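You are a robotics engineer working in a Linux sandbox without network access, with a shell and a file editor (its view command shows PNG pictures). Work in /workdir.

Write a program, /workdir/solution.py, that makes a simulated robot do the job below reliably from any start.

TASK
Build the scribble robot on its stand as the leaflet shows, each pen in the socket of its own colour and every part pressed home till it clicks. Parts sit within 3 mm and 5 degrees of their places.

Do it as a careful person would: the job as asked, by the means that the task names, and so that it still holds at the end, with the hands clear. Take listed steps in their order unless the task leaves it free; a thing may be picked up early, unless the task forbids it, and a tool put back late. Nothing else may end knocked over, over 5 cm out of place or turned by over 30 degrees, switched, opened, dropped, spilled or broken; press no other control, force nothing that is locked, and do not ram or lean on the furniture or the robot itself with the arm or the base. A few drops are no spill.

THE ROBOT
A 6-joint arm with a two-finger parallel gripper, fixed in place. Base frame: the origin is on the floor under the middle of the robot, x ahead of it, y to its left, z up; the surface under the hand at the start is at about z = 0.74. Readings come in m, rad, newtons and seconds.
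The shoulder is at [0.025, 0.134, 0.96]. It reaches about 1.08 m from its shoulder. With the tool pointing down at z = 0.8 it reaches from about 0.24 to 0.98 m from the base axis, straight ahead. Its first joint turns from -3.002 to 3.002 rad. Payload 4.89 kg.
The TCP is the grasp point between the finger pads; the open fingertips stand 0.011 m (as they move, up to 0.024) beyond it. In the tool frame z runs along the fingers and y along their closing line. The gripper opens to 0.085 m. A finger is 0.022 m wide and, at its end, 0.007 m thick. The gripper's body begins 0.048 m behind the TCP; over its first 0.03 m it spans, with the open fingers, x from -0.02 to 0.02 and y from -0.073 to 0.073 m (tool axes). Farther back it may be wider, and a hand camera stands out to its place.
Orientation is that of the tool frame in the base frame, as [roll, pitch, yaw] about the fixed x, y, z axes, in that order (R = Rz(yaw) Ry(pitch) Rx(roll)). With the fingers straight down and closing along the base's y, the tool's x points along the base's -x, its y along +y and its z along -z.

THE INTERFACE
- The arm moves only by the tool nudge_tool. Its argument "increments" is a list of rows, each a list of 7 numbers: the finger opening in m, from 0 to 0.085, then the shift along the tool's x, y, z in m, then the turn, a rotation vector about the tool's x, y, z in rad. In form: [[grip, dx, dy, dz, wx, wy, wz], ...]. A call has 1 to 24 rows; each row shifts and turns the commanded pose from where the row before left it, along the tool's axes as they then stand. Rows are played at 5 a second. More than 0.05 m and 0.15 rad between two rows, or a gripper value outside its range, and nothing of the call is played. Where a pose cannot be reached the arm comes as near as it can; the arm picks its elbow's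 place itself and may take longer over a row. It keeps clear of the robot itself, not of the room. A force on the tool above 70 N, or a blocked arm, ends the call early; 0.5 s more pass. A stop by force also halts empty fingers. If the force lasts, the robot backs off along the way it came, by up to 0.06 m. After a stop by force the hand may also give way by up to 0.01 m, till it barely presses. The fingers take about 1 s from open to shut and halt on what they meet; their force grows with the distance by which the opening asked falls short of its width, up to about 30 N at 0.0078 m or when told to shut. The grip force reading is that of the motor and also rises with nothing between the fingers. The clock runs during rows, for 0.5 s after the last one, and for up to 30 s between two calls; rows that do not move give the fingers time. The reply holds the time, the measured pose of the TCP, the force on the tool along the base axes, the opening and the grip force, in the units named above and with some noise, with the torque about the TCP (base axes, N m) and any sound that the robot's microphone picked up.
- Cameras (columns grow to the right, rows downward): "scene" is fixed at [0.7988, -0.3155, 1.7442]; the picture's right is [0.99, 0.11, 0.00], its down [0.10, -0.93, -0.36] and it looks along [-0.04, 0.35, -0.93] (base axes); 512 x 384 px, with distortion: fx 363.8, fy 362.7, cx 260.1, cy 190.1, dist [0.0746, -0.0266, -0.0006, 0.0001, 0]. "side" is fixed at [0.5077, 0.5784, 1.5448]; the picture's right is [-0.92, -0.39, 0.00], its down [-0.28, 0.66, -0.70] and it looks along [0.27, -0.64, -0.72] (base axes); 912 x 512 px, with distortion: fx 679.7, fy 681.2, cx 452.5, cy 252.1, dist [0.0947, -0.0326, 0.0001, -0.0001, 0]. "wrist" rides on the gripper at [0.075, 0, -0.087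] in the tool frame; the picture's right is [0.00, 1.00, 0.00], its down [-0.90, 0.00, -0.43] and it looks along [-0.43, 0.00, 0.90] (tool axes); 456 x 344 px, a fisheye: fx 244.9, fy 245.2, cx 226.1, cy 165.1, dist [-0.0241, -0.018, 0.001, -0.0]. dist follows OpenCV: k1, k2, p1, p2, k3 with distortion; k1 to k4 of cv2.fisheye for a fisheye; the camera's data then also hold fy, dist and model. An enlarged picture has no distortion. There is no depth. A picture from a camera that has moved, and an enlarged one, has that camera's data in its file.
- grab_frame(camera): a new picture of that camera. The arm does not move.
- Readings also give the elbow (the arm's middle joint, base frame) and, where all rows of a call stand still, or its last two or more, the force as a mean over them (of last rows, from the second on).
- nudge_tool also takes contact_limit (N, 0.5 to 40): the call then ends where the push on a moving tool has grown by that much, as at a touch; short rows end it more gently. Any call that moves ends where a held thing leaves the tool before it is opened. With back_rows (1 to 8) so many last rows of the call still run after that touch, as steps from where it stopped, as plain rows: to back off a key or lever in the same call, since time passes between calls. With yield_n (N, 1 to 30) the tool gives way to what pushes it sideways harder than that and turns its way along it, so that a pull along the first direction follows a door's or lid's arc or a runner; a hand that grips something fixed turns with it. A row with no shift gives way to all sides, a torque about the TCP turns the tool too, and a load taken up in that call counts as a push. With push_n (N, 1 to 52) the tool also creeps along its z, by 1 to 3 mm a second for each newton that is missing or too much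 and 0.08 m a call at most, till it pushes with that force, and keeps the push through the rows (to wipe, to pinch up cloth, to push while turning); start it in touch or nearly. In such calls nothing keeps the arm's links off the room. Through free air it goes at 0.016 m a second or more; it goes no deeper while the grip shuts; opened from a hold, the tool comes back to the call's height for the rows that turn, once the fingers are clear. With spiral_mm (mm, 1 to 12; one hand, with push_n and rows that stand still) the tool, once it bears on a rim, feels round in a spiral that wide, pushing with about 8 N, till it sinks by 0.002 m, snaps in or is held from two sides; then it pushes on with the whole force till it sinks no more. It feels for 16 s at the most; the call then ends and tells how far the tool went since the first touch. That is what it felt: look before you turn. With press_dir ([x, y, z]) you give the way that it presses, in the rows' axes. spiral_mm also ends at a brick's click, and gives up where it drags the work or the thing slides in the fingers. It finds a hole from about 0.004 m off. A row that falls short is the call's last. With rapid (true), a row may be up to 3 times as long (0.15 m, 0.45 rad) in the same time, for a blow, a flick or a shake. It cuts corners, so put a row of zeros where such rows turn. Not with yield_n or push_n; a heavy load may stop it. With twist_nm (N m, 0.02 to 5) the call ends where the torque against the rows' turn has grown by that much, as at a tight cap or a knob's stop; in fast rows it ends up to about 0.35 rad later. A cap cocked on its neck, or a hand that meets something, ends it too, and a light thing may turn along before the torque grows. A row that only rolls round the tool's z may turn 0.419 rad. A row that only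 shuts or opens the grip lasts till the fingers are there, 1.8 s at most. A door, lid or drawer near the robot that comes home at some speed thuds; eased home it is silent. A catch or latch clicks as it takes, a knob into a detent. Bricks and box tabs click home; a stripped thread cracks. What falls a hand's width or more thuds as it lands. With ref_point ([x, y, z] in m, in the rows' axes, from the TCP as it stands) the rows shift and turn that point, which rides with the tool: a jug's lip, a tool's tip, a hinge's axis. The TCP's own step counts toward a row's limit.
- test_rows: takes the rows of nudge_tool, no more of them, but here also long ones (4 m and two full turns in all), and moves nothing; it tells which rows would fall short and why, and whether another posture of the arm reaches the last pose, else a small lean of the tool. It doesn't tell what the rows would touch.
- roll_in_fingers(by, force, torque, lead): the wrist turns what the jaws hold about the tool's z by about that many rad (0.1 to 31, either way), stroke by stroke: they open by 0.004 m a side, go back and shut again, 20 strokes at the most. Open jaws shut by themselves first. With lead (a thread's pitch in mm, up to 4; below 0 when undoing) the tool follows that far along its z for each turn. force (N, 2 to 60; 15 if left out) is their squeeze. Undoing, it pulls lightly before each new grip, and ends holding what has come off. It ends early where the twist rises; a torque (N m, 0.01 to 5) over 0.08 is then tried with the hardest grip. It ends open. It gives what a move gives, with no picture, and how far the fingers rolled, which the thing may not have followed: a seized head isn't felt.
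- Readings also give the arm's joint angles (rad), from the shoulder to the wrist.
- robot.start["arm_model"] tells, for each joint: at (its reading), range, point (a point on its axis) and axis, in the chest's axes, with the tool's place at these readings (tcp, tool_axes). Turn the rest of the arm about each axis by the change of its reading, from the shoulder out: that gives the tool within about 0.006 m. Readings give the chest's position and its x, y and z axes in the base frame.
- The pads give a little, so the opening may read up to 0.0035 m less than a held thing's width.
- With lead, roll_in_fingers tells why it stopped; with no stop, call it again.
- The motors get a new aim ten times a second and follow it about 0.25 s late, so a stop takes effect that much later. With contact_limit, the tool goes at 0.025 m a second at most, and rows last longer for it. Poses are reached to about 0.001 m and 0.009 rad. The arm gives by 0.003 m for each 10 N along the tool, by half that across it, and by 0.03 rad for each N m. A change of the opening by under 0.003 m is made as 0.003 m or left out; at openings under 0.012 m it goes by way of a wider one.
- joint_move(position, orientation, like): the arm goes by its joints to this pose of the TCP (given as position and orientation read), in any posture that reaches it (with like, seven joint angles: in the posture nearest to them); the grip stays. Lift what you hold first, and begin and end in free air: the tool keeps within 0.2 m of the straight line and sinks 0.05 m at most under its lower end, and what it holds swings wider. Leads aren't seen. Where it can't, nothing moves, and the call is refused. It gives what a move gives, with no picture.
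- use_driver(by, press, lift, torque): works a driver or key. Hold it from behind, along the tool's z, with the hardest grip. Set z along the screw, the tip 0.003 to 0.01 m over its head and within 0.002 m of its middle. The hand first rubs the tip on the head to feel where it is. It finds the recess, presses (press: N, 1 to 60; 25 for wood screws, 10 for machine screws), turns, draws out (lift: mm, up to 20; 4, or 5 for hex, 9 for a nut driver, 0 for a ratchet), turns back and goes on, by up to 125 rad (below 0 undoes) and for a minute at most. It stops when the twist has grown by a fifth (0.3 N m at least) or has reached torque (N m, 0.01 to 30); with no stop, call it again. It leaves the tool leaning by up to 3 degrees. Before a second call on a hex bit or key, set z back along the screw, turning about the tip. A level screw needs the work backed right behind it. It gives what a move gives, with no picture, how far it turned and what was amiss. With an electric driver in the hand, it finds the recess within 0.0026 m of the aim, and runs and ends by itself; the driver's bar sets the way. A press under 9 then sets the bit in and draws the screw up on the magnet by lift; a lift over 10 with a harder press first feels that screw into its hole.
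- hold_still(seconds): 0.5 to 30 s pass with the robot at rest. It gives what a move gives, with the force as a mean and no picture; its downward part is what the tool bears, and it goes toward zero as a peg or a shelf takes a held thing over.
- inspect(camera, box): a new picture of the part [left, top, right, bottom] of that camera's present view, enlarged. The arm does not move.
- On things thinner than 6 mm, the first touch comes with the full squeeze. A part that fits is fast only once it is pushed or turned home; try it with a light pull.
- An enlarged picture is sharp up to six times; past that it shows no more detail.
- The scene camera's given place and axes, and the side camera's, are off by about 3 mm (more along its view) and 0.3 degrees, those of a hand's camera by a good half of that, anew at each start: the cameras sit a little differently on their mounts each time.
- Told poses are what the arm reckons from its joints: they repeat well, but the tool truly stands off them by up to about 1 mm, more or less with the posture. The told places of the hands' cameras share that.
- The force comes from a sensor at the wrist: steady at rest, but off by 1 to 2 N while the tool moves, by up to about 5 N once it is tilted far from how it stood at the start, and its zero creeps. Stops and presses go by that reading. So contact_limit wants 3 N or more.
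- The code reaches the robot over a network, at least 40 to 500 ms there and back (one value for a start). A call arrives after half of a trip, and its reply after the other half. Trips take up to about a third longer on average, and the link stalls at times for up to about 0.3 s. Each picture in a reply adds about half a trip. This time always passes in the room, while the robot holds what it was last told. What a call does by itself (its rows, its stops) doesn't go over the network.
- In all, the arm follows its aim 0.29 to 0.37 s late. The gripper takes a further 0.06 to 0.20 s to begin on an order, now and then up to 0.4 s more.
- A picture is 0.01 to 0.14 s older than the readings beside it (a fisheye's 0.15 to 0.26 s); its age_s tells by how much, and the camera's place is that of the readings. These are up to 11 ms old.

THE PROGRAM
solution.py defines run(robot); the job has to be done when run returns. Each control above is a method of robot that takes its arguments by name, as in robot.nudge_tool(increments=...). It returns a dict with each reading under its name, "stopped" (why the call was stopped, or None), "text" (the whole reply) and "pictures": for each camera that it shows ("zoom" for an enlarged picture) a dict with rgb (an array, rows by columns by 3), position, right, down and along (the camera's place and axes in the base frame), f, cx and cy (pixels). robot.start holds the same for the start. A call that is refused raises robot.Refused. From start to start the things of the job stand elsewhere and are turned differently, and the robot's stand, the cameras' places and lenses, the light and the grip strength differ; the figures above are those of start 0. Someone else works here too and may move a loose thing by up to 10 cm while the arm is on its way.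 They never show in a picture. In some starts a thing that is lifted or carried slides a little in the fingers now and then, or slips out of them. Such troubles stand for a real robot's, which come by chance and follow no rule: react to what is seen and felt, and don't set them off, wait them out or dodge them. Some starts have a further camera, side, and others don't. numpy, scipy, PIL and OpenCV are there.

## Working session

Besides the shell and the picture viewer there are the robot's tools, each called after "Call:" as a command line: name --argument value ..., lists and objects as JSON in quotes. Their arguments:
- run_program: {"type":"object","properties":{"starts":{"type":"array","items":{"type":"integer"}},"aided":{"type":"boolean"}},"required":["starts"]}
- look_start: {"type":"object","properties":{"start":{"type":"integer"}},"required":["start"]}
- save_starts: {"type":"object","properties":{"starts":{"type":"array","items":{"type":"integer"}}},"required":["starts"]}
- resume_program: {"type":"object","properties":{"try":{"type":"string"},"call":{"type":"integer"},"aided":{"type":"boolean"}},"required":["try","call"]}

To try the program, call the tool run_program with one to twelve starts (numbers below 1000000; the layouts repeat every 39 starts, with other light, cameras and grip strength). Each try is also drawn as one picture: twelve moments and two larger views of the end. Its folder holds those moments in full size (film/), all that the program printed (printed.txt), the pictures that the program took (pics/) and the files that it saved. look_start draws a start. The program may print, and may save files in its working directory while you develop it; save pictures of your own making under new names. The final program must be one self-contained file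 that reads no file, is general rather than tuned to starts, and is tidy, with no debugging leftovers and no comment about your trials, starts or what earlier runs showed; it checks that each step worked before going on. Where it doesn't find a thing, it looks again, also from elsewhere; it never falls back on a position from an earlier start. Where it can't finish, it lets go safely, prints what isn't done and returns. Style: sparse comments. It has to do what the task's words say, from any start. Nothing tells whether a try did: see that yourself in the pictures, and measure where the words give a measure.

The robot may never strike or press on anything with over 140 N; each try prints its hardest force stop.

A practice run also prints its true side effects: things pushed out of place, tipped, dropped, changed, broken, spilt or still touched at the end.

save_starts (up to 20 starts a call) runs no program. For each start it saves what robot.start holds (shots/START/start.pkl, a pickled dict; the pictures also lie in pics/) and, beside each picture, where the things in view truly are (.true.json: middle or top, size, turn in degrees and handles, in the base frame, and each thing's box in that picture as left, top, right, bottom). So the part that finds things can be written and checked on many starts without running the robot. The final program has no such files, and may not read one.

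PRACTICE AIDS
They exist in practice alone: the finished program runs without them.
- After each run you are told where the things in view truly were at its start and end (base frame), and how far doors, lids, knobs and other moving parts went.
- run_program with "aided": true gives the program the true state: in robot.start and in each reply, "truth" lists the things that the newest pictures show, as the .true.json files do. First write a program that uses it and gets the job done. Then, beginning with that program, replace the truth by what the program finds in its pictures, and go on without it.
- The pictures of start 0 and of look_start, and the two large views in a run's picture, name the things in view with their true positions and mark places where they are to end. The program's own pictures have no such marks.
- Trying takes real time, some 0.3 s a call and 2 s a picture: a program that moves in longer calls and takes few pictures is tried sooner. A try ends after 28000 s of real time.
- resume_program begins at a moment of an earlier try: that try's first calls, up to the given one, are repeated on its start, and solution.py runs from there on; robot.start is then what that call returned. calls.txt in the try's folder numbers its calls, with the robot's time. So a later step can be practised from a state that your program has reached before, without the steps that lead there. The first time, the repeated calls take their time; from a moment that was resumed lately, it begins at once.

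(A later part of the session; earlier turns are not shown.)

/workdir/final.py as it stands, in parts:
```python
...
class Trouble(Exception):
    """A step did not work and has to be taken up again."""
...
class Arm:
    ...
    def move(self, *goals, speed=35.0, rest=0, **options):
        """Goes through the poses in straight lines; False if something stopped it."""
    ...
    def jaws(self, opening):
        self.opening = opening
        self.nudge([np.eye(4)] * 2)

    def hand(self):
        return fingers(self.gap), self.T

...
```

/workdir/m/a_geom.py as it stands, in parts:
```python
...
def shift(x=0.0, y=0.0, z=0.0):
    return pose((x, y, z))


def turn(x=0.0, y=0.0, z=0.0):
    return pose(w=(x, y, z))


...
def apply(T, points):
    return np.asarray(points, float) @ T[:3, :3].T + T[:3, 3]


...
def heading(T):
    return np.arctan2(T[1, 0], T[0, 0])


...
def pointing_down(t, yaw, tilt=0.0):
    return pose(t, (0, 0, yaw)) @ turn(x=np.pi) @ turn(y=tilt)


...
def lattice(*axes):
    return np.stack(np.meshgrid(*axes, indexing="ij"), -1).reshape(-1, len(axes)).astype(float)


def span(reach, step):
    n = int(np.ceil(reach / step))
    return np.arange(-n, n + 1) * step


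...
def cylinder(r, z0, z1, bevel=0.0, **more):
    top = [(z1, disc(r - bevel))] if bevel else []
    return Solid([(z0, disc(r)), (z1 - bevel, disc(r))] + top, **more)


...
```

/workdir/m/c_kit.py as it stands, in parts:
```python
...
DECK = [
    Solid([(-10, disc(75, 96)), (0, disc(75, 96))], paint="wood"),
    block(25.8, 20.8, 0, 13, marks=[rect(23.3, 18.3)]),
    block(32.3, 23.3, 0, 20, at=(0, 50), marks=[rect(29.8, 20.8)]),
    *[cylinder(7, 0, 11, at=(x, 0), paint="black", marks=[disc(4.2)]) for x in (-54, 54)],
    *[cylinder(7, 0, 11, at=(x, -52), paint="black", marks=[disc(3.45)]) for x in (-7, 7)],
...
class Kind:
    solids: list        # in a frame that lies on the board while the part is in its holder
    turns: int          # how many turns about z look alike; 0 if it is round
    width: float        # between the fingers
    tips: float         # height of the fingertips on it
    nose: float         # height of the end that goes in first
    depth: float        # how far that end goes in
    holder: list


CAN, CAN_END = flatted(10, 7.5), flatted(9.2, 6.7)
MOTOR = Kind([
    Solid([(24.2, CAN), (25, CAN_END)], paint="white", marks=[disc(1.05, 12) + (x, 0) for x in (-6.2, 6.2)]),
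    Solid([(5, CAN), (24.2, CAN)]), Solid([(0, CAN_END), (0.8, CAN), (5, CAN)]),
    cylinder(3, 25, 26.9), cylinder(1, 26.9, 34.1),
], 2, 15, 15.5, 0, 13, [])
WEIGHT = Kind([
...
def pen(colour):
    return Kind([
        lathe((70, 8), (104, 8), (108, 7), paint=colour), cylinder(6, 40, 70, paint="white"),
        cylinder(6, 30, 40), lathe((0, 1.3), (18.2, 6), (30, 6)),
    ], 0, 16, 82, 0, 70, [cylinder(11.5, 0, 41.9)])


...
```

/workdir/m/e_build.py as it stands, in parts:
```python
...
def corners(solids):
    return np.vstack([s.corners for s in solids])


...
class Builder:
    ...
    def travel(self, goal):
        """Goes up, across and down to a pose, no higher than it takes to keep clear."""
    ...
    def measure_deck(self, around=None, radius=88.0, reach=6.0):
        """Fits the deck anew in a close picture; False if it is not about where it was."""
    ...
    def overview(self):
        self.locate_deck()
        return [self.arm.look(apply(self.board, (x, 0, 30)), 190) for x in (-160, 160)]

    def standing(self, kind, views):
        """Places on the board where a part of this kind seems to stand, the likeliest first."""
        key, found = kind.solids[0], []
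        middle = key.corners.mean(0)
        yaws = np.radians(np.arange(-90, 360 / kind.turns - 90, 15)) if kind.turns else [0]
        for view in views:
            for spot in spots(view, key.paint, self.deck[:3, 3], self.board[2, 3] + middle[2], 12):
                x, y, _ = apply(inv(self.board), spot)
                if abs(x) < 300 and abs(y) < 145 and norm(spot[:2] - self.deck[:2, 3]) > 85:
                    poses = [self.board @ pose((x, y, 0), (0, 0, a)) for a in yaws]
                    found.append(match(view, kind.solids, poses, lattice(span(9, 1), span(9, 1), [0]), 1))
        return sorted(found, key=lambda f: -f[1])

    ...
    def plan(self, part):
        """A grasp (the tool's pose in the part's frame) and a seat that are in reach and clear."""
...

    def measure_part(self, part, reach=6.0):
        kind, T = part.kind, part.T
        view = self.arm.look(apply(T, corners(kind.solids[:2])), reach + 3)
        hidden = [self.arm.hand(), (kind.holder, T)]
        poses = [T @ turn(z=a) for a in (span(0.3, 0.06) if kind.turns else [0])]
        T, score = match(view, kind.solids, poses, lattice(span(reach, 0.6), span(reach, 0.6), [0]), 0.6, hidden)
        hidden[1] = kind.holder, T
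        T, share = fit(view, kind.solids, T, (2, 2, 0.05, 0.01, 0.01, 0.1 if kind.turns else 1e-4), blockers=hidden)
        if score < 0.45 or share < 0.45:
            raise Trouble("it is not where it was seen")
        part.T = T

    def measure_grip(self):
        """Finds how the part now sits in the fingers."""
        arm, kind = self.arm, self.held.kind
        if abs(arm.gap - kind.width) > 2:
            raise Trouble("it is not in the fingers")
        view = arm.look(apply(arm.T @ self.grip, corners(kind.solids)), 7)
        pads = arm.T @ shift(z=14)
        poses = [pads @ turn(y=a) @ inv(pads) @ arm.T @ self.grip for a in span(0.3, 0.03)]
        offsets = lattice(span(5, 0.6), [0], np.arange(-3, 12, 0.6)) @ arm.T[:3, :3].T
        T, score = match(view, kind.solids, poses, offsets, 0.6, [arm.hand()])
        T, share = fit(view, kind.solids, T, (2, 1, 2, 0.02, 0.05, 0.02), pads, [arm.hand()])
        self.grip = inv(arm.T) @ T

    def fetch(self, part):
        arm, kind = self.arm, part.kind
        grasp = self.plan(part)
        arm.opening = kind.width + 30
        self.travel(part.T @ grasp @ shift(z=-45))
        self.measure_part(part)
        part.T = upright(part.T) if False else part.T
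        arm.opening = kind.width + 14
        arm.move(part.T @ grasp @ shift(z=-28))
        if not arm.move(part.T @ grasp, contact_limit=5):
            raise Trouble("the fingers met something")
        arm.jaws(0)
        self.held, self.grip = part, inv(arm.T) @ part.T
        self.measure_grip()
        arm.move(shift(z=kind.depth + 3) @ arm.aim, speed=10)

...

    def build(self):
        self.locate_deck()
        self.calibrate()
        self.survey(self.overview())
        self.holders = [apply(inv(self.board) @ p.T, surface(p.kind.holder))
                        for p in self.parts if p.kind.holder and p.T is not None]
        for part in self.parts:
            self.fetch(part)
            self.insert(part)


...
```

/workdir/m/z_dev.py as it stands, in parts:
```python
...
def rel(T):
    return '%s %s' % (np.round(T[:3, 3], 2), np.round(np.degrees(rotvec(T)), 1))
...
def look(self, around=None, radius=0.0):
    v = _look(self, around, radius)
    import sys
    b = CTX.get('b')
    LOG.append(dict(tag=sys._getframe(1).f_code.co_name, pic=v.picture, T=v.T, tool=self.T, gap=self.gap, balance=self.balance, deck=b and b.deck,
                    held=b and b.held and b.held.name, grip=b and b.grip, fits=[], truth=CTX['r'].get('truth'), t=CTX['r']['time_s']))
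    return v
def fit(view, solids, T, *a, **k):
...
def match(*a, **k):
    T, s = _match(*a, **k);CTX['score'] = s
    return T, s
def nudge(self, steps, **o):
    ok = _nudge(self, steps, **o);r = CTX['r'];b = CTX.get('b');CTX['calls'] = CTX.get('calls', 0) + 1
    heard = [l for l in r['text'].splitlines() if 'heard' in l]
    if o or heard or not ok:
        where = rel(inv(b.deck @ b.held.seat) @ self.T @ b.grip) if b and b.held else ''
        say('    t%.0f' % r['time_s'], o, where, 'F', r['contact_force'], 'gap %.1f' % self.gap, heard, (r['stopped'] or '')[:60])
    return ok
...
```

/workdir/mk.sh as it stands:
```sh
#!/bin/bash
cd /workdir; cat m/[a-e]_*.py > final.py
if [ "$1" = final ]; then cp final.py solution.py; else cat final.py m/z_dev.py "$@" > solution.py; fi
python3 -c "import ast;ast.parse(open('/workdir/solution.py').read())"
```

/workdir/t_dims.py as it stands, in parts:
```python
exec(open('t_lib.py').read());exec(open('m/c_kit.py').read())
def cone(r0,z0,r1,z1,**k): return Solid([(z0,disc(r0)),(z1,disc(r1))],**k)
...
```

View /workdir/v/a.png

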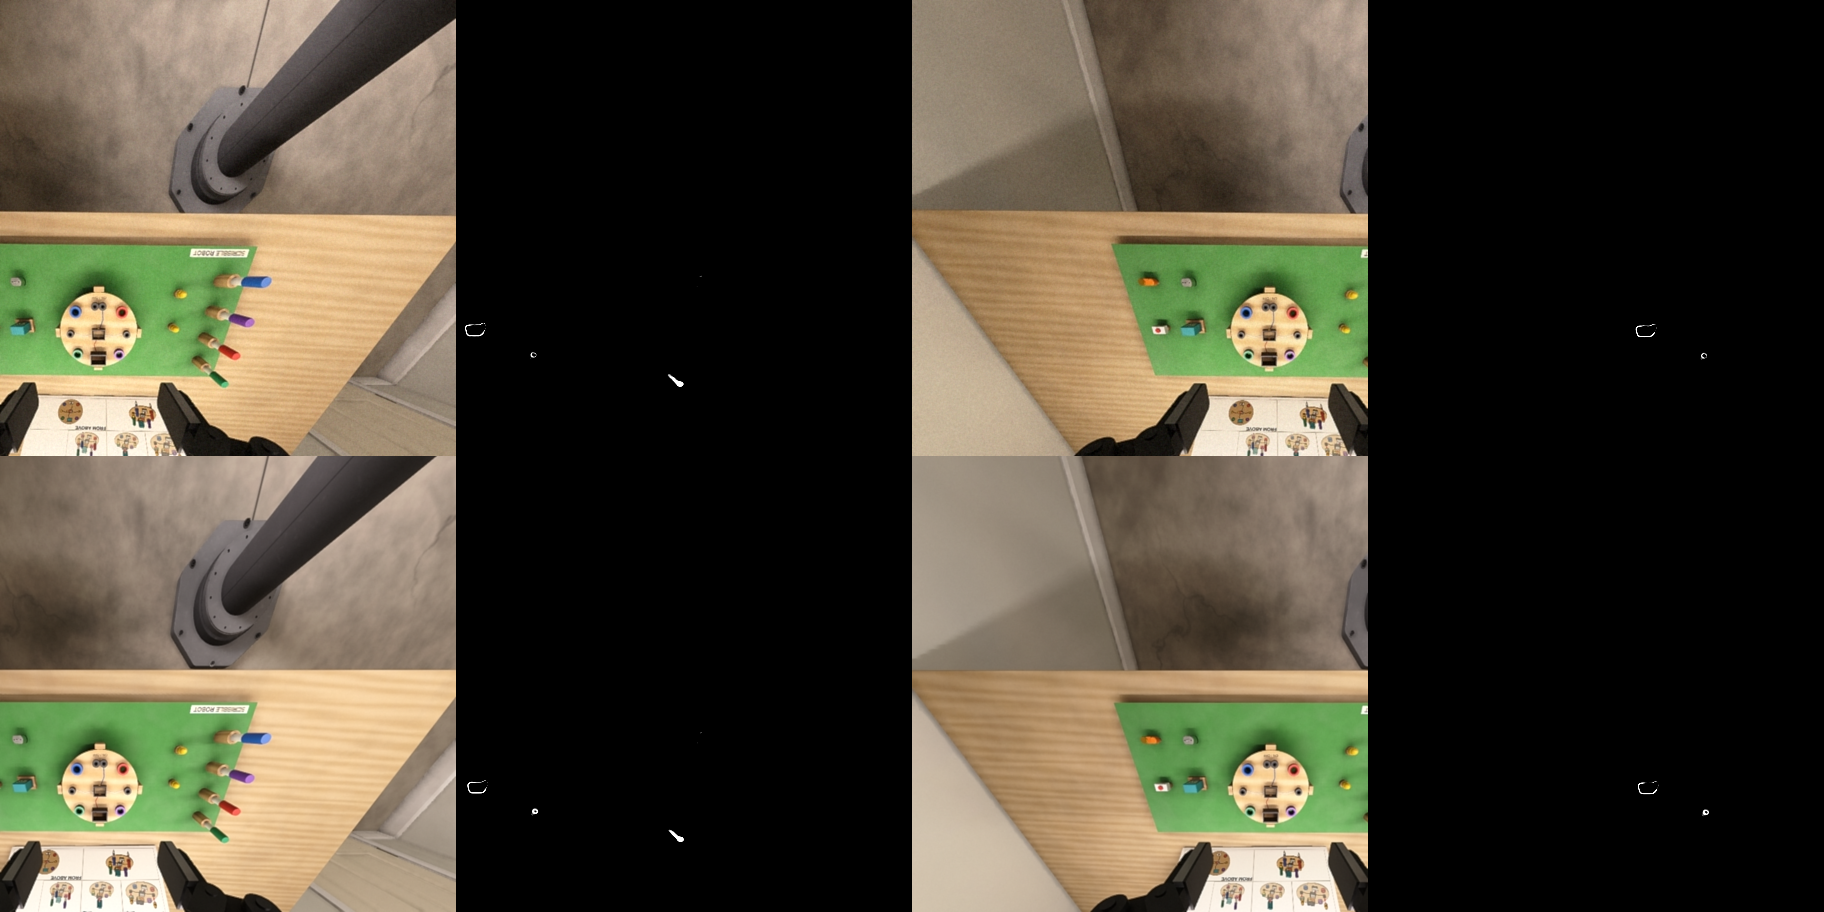

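```bash
cd /workdir && python3 - <<'E'
s=open('m/e_build.py').read()
s=s.replace("lattice(span(9, 1), span(9, 1), [0]), 1))","lattice(span(16, 1.3), span(16, 1.3), [0]), 1.3))")
s=s.replace("return [self.arm.look(apply(self.board, (x, 0, 30)), 190) for x in (-160, 160)]","return [self.arm.look(apply(self.board, (x, 0, 30)), 150) for x in (-190, 190)]")
a=s.index("    def measure_part(");b=s.index("    def build(")
s=s[:a]+'''    def measure_part(self, part, reach=6.0):
        kind, T = part.kind, part.T
        view = self.arm.look(apply(T, corners(kind.solids[:3])), reach + 3)
        hidden = [self.arm.hand(), (kind.holder, T)]
        poses = [T @ turn(z=a) for a in (span(0.3, 0.05) if kind.turns else [0])]
        T, score = match(view, kind.solids, poses, lattice(span(reach, 0.6), span(reach, 0.6), [0]), 0.6, hidden)
        hidden[1] = kind.holder, T
        T, _ = match(view, kind.solids, [T], lattice(span(1.5, 0.25), span(1.5, 0.25), [0]), 0.25, hidden, False)
        sigma = 2, 2, 0.15, kind.play, kind.play, 0.1 if kind.turns else 1e-4
        T, share = fit(view, kind.solids, T, sigma, blockers=hidden, reach=1.0 if kind.play > 0.01 else 0.5)
        if score < 0.45 or share < 0.45:
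            raise Trouble("it is not where it was seen")
        part.T = T

    def measure_grip(self, hidden=(), doubt=False):
        """Finds how the part now sits in the fingers: as before, or slid and turned between the pads."""
        arm, kind = self.arm, self.held.kind
        if abs(arm.gap - kind.width) > 2:
            raise Trouble("it is not in the fingers")
        T, hidden = arm.T @ self.grip, [arm.hand(), *hidden]
        view = arm.look(apply(T, corners(kind.solids)), 7)
        pads = pointing_down(apply(arm.T, (0, 0, 16)), heading(arm.T))
        offsets = lattice([0], span(1.5, 0.25), span(0.5, 0.25)) @ pads[:3, :3].T
        T, _ = match(view, kind.solids, [T], offsets, 0.25, hidden, False)
        T, share = fit(view, kind.solids, T, (0.15, 1, 0.3, 0.01, 0.006, 0.03), pads, hidden, 0.4)
        poses = [pads @ turn(y=a) @ inv(pads) @ T for a in span(0.4, 0.02)]
        offsets = lattice(span(1.8, 0.6), [0], np.arange(-6, 12, 0.3)) @ pads[:3, :3].T
        slid, _ = match(view, kind.solids, poses, offsets, 0.3, hidden, False)
        slid, better = fit(view, kind.solids, slid, (0.6, 1, 2, 0.01, 0.03, 0.03), pads, hidden, 0.5)
        self.grip = inv(arm.T) @ (slid if better > share + (-0.03 if doubt else 0.08) else T)

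    def fetch(self, part):
        arm, kind = self.arm, part.kind
        grasp = self.plan(part)
        arm.opening = kind.width + 30
        self.travel(part.T @ grasp @ shift(z=-45))
        self.measure_part(part)
        arm.opening = kind.width + 14
        arm.move(part.T @ grasp @ shift(z=-20))
        if not arm.move(part.T @ grasp, contact_limit=5):
            raise Trouble("the fingers met something")
        arm.jaws(0)
        self.held, self.grip = part, inv(arm.T) @ part.T
        self.measure_grip([(kind.holder, part.T)])
        if not arm.move(shift(z=kind.rest + 4) @ arm.aim, contact_limit=12):
            raise Trouble("it did not come out of its holder")

    # ---- putting it in

    def off_seat(self):
        """The held part's pose in the frame of its seat."""
        return inv(self.deck @ self.held.seat) @ self.arm.T @ self.grip

    def over_seat(self, height):
        """The tool's pose that has the held part this high above its seat."""
        return self.deck @ self.held.seat @ shift(z=height) @ inv(self.grip)

    def steer(self, height, **options):
        """Goes to that pose, allowing for how far the arm now stands off its aim."""
        arm = self.arm
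        return arm.move(self.over_seat(height) @ inv(arm.T) @ arm.aim, **options)

    def insert(self, part):
        arm, kind = self.arm, part.kind
        socket = apply(self.deck @ part.seat, (0, 0, kind.nose + kind.depth))
        self.travel(self.over_seat(kind.depth + 22))
        self.measure_deck(socket, 60)
        self.measure_grip()
        for attempt in range(4):
            arm.move(self.over_seat(kind.depth + 6), rest=1)
            self.measure_deck(socket, 60, 2)
            self.measure_grip(doubt=attempt > 0)
            self.steer(kind.depth + 3.5, rest=1)
            self.steer(kind.depth + 1.5, rest=1)
            clicks = arm.clicks
            self.steer(-1, contact_limit=4)
            if self.off_seat()[2, 3] < kind.depth - 2:
                break
            arm.move(shift(z=8) @ arm.aim, speed=8)
        else:
            raise Trouble("it did not enter its socket")
        for force in (12, 18, 24, 30):
            if arm.clicks == clicks:
                arm.move(shift(z=-self.off_seat()[2, 3] - 12) @ arm.aim, speed=3, contact_limit=force)
        self.measure_grip()
        self.measure_deck(socket, 60, 2)
        arm.jaws(kind.width + 12)
        self.held, part.fitted = None, True
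        arm.move(arm.aim @ shift(z=-45))
        part.T = self.deck @ part.seat
        self.check(part)

    def check(self, part):
        view = self.arm.look(apply(part.T, corners(part.kind.solids[:3])), 8)
        hidden = [self.arm.hand(), (DECK, self.deck)]
        T, _ = match(view, part.kind.solids, [part.T], lattice(span(1, 0.25), span(1, 0.25), [0]), 0.25, hidden, False)
        fit(view, part.kind.solids, T, (1, 1, 0.1, 0.005, 0.005, 0.03 if part.kind.turns else 1e-4), blockers=hidden, reach=0.5)

'''+s[b:]
open('m/e_build.py','w').write(s)
s=open('m/c_kit.py').read()
s=s.replace('''    holder: list

''','''    holder: list
    play: float = 0.003     # how far it may lean in its holder

    @property
    def rest(self):
        """How far it has to rise to come free of its holder."""
        return max([s.corners[:, 2].max() - self.nose for s in self.holder] + [0]) + 5

''')
s=s.replace("[cylinder(11.5, 0, 41.9)])","[cylinder(11.5, 0, 41.9)], 0.04)")
open('m/c_kit.py','w').write(s)
s=open('m/z_dev.py').read()
s=s.replace("if o or heard or not ok:","if o or heard or not ok or (b and b.held and abs(b.off_seat()[:2,3]).max()<3):")
s=s.replace("where = rel(inv(b.deck @ b.held.seat) @ self.T @ b.grip) if b and b.held else ''","where = rel(b.off_seat() @ shift(z=b.held.kind.nose) @ shift(z=0) if 0 else shift(z=-b.held.kind.nose) @ b.off_seat() @ shift(z=b.held.kind.nose)) if b and b.held else ''")
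s=s.replace("(r['stopped'] or '')[:60]","(r['stopped'] or '')[:100]")
open('m/z_dev.py','w').write(s)
E
./mk.sh
```

```text
(no output)
```

Call:
run_program --starts '[0,28,5]'

```text
start 0: the program ran to its end; ended at 29 s after 18 calls; force stops 0; side effects: none; picture: runs/016_start0/film.png
truly, at the start (base frame, m): red felt pen middle [0.665, 0.198, 0.819], turned -45.0 degrees; blue felt pen middle [0.58, 0.113, 0.819], turned -45.0 degrees; green felt pen middle [0.708, 0.24, 0.819], turned -45.0 degrees; purple felt pen middle [0.623, 0.155, 0.819], turned -45.0 degrees; shaker motor middle [0.87, -0.17, 0.782], turned -45.0 degrees; off-centre weight middle [0.926, -0.226, 0.781], turned -45.0 degrees; teal block battery middle [0.937, -0.11, 0.789], turned -45.0 degrees; plug-in switch middle [0.993, -0.159, 0.78], turned -45.0 degrees; plug-in lamp middle [0.654, 0.074, 0.783], turned -45.0 degrees; plug-in lamp middle [0.704, 0.124, 0.783], turned -45.0 degrees
truly, at the end (base frame, m): red felt pen middle [0.665, 0.198, 0.819], turned -45.0 degrees; blue felt pen middle [0.58, 0.113, 0.819], turned -45.0 degrees; green felt pen middle [0.708, 0.24, 0.819], turned -45.0 degrees; purple felt pen middle [0.623, 0.155, 0.819], turned -45.0 degrees; shaker motor middle [0.87, -0.17, 0.782], turned -45.0 degrees; off-centre weight middle [0.926, -0.226, 0.781], turned -45.0 degrees; teal block battery middle [0.937, -0.11, 0.789], turned -45.0 degrees; plug-in switch middle [0.993, -0.159, 0.78], turned -45.0 degrees; plug-in lamp middle [0.654, 0.074, 0.783], turned -45.0 degrees; plug-in lamp middle [0.704, 0.124, 0.783], turned -45.0 degrees; round deck middle [0.82, 0.007, 0.829], turned -45.0 degrees; scribble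 robot board middle [0.813, 0.0, 0.782], turned -45.0 degrees
Traceback (most recent call last):
  File "solution.py", line 1000, in run
    _run(robot)
    ~~~~^^^^^^^
  File "solution.py", line 932, in run
    Builder(robot).build()
    ~~~~~~~~~~~~~~~~~~~~^^
  File "solution.py", line 927, in build
    self.fetch(part)
    ~~~~~~~~~~^^^^^^
  File "solution.py", line 983, in g
    return f(self, *a, **k)
  File "solution.py", line 858, in fetch
    self.measure_part(part)
    ~~~~~~~~~~~~~~~~~^^^^^^
  File "solution.py", line 833, in measure_part
    raise Trouble("it is not where it was seen")
<run_path>.Trouble: it is not where it was seen

['!! TROUBLE in fetch it is not where it was seen']

start 28: the program ran to its end; ended at 35 s after 18 calls; force stops 0; side effects: none; picture: runs/016_start28/film.png
truly, at the start (base frame, m): red felt pen middle [0.7, 0.233, 0.819], turned -45.0 degrees; blue felt pen middle [0.616, 0.148, 0.819], turned -45.0 degrees; green felt pen middle [0.743, 0.276, 0.819], turned -45.0 degrees; purple felt pen middle [0.658, 0.191, 0.819], turned -45.0 degrees; shaker motor middle [0.905, -0.134, 0.782], turned -45.0 degrees; off-centre weight middle [0.961, -0.19, 0.781], turned -45.0 degrees; teal block battery middle [0.972, -0.074, 0.789], turned -45.0 degrees; plug-in switch middle [1.029, -0.124, 0.78], turned -45.0 degrees; plug-in lamp middle [0.689, 0.11, 0.783], turned -45.0 degrees; plug-in lamp middle [0.739, 0.159, 0.783], turned -45.0 degrees
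truly, at the end (base frame, m): red felt pen middle [0.7, 0.233, 0.819], turned -45.0 degrees; blue felt pen middle [0.616, 0.148, 0.819], turned -45.0 degrees; green felt pen middle [0.743, 0.276, 0.819], turned -45.0 degrees; purple felt pen middle [0.658, 0.191, 0.819], turned -45.0 degrees; shaker motor middle [0.905, -0.134, 0.782], turned -45.0 degrees; off-centre weight middle [0.961, -0.19, 0.781], turned -45.0 degrees; teal block battery middle [0.972, -0.074, 0.789], turned -45.0 degrees; plug-in switch middle [1.029, -0.124, 0.78], turned -45.0 degrees; plug-in lamp middle [0.689, 0.11, 0.783], turned -45.0 degrees; plug-in lamp middle [0.739, 0.159, 0.783], turned -45.0 degrees; round deck middle [0.856, 0.042, 0.829], turned -45.0 degrees; scribble robot board middle [0.849, 0.035, 0.782], turned -45.0 degrees
Traceback (most recent call last):
  File "solution.py", line 1000, in run
    _run(robot)
    ~~~~^^^^^^^
  File "solution.py", line 932, in run
    Builder(robot).build()
    ~~~~~~~~~~~~~~~~~~~~^^
  File "solution.py", line 927, in build
    self.fetch(part)
    ~~~~~~~~~~^^^^^^
  File "solution.py", line 983, in g
    return f(self, *a, **k)
  File "solution.py", line 858, in fetch
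    self.measure_part(part)
    ~~~~~~~~~~~~~~~~~^^^^^^
  File "solution.py", line 833, in measure_part
    raise Trouble("it is not where it was seen")
<run_path>.Trouble: it is not where it was seen

['!! TROUBLE in fetch it is not where it was seen']

start 5: the program ran to its end; ended at 366 s after 251 calls; force stops 0; side effects: none; picture: runs/016_start5/film.png
truly, at the start (base frame, m): red felt pen middle [0.594, 0.127, 0.819], turned -45.0 degrees; blue felt pen middle [0.51, 0.042, 0.819], turned -45.0 degrees; green felt pen middle [0.637, 0.17, 0.819], turned -45.0 degrees; purple felt pen middle [0.552, 0.085, 0.819], turned -45.0 degrees; shaker motor middle [0.799, -0.24, 0.782], turned -45.0 degrees; off-centre weight middle [0.855, -0.296, 0.781], turned -45.0 degrees; teal block battery middle [0.866, -0.18, 0.789], turned -45.0 degrees; plug-in switch middle [0.923, -0.23, 0.78], turned -45.0 degrees; plug-in lamp middle [0.583, 0.004, 0.783], turned -45.0 degrees; plug-in lamp middle [0.633, 0.053, 0.783], turned -45.0 degrees
truly, at the end (base frame, m): red felt pen middle [0.69, -0.062, 0.82], turned -46.0 degrees; blue felt pen middle [0.748, -0.123, 0.82], turned -46.0 degrees; green felt pen middle [0.809, -0.064, 0.82], turned -46.0 degrees; purple felt pen middle [0.75, -0.004, 0.82], turned -46.0 degrees; shaker motor middle [0.749, -0.063, 0.841], turned -46.0 degrees; off-centre weight middle [0.756, -0.07, 0.857], turned -46.0 degrees; teal block battery middle [0.785, -0.028, 0.848], turned -46.0 degrees; plug-in switch middle [0.712, -0.099, 0.839], turned -46.0 degrees; plug-in lamp middle [0.787, -0.102, 0.842], turned -46.0 degrees; plug-in lamp middle [0.712, -0.024, 0.842], turned -46.0 degrees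; round deck middle [0.749, -0.063, 0.829], turned -46.0 degrees; scribble robot board middle [0.742, -0.071, 0.782], turned -45.0 degrees; scribble robot leaflet middle [1.011, 0.09, 0.873], turned -40.0 degrees
[]
```

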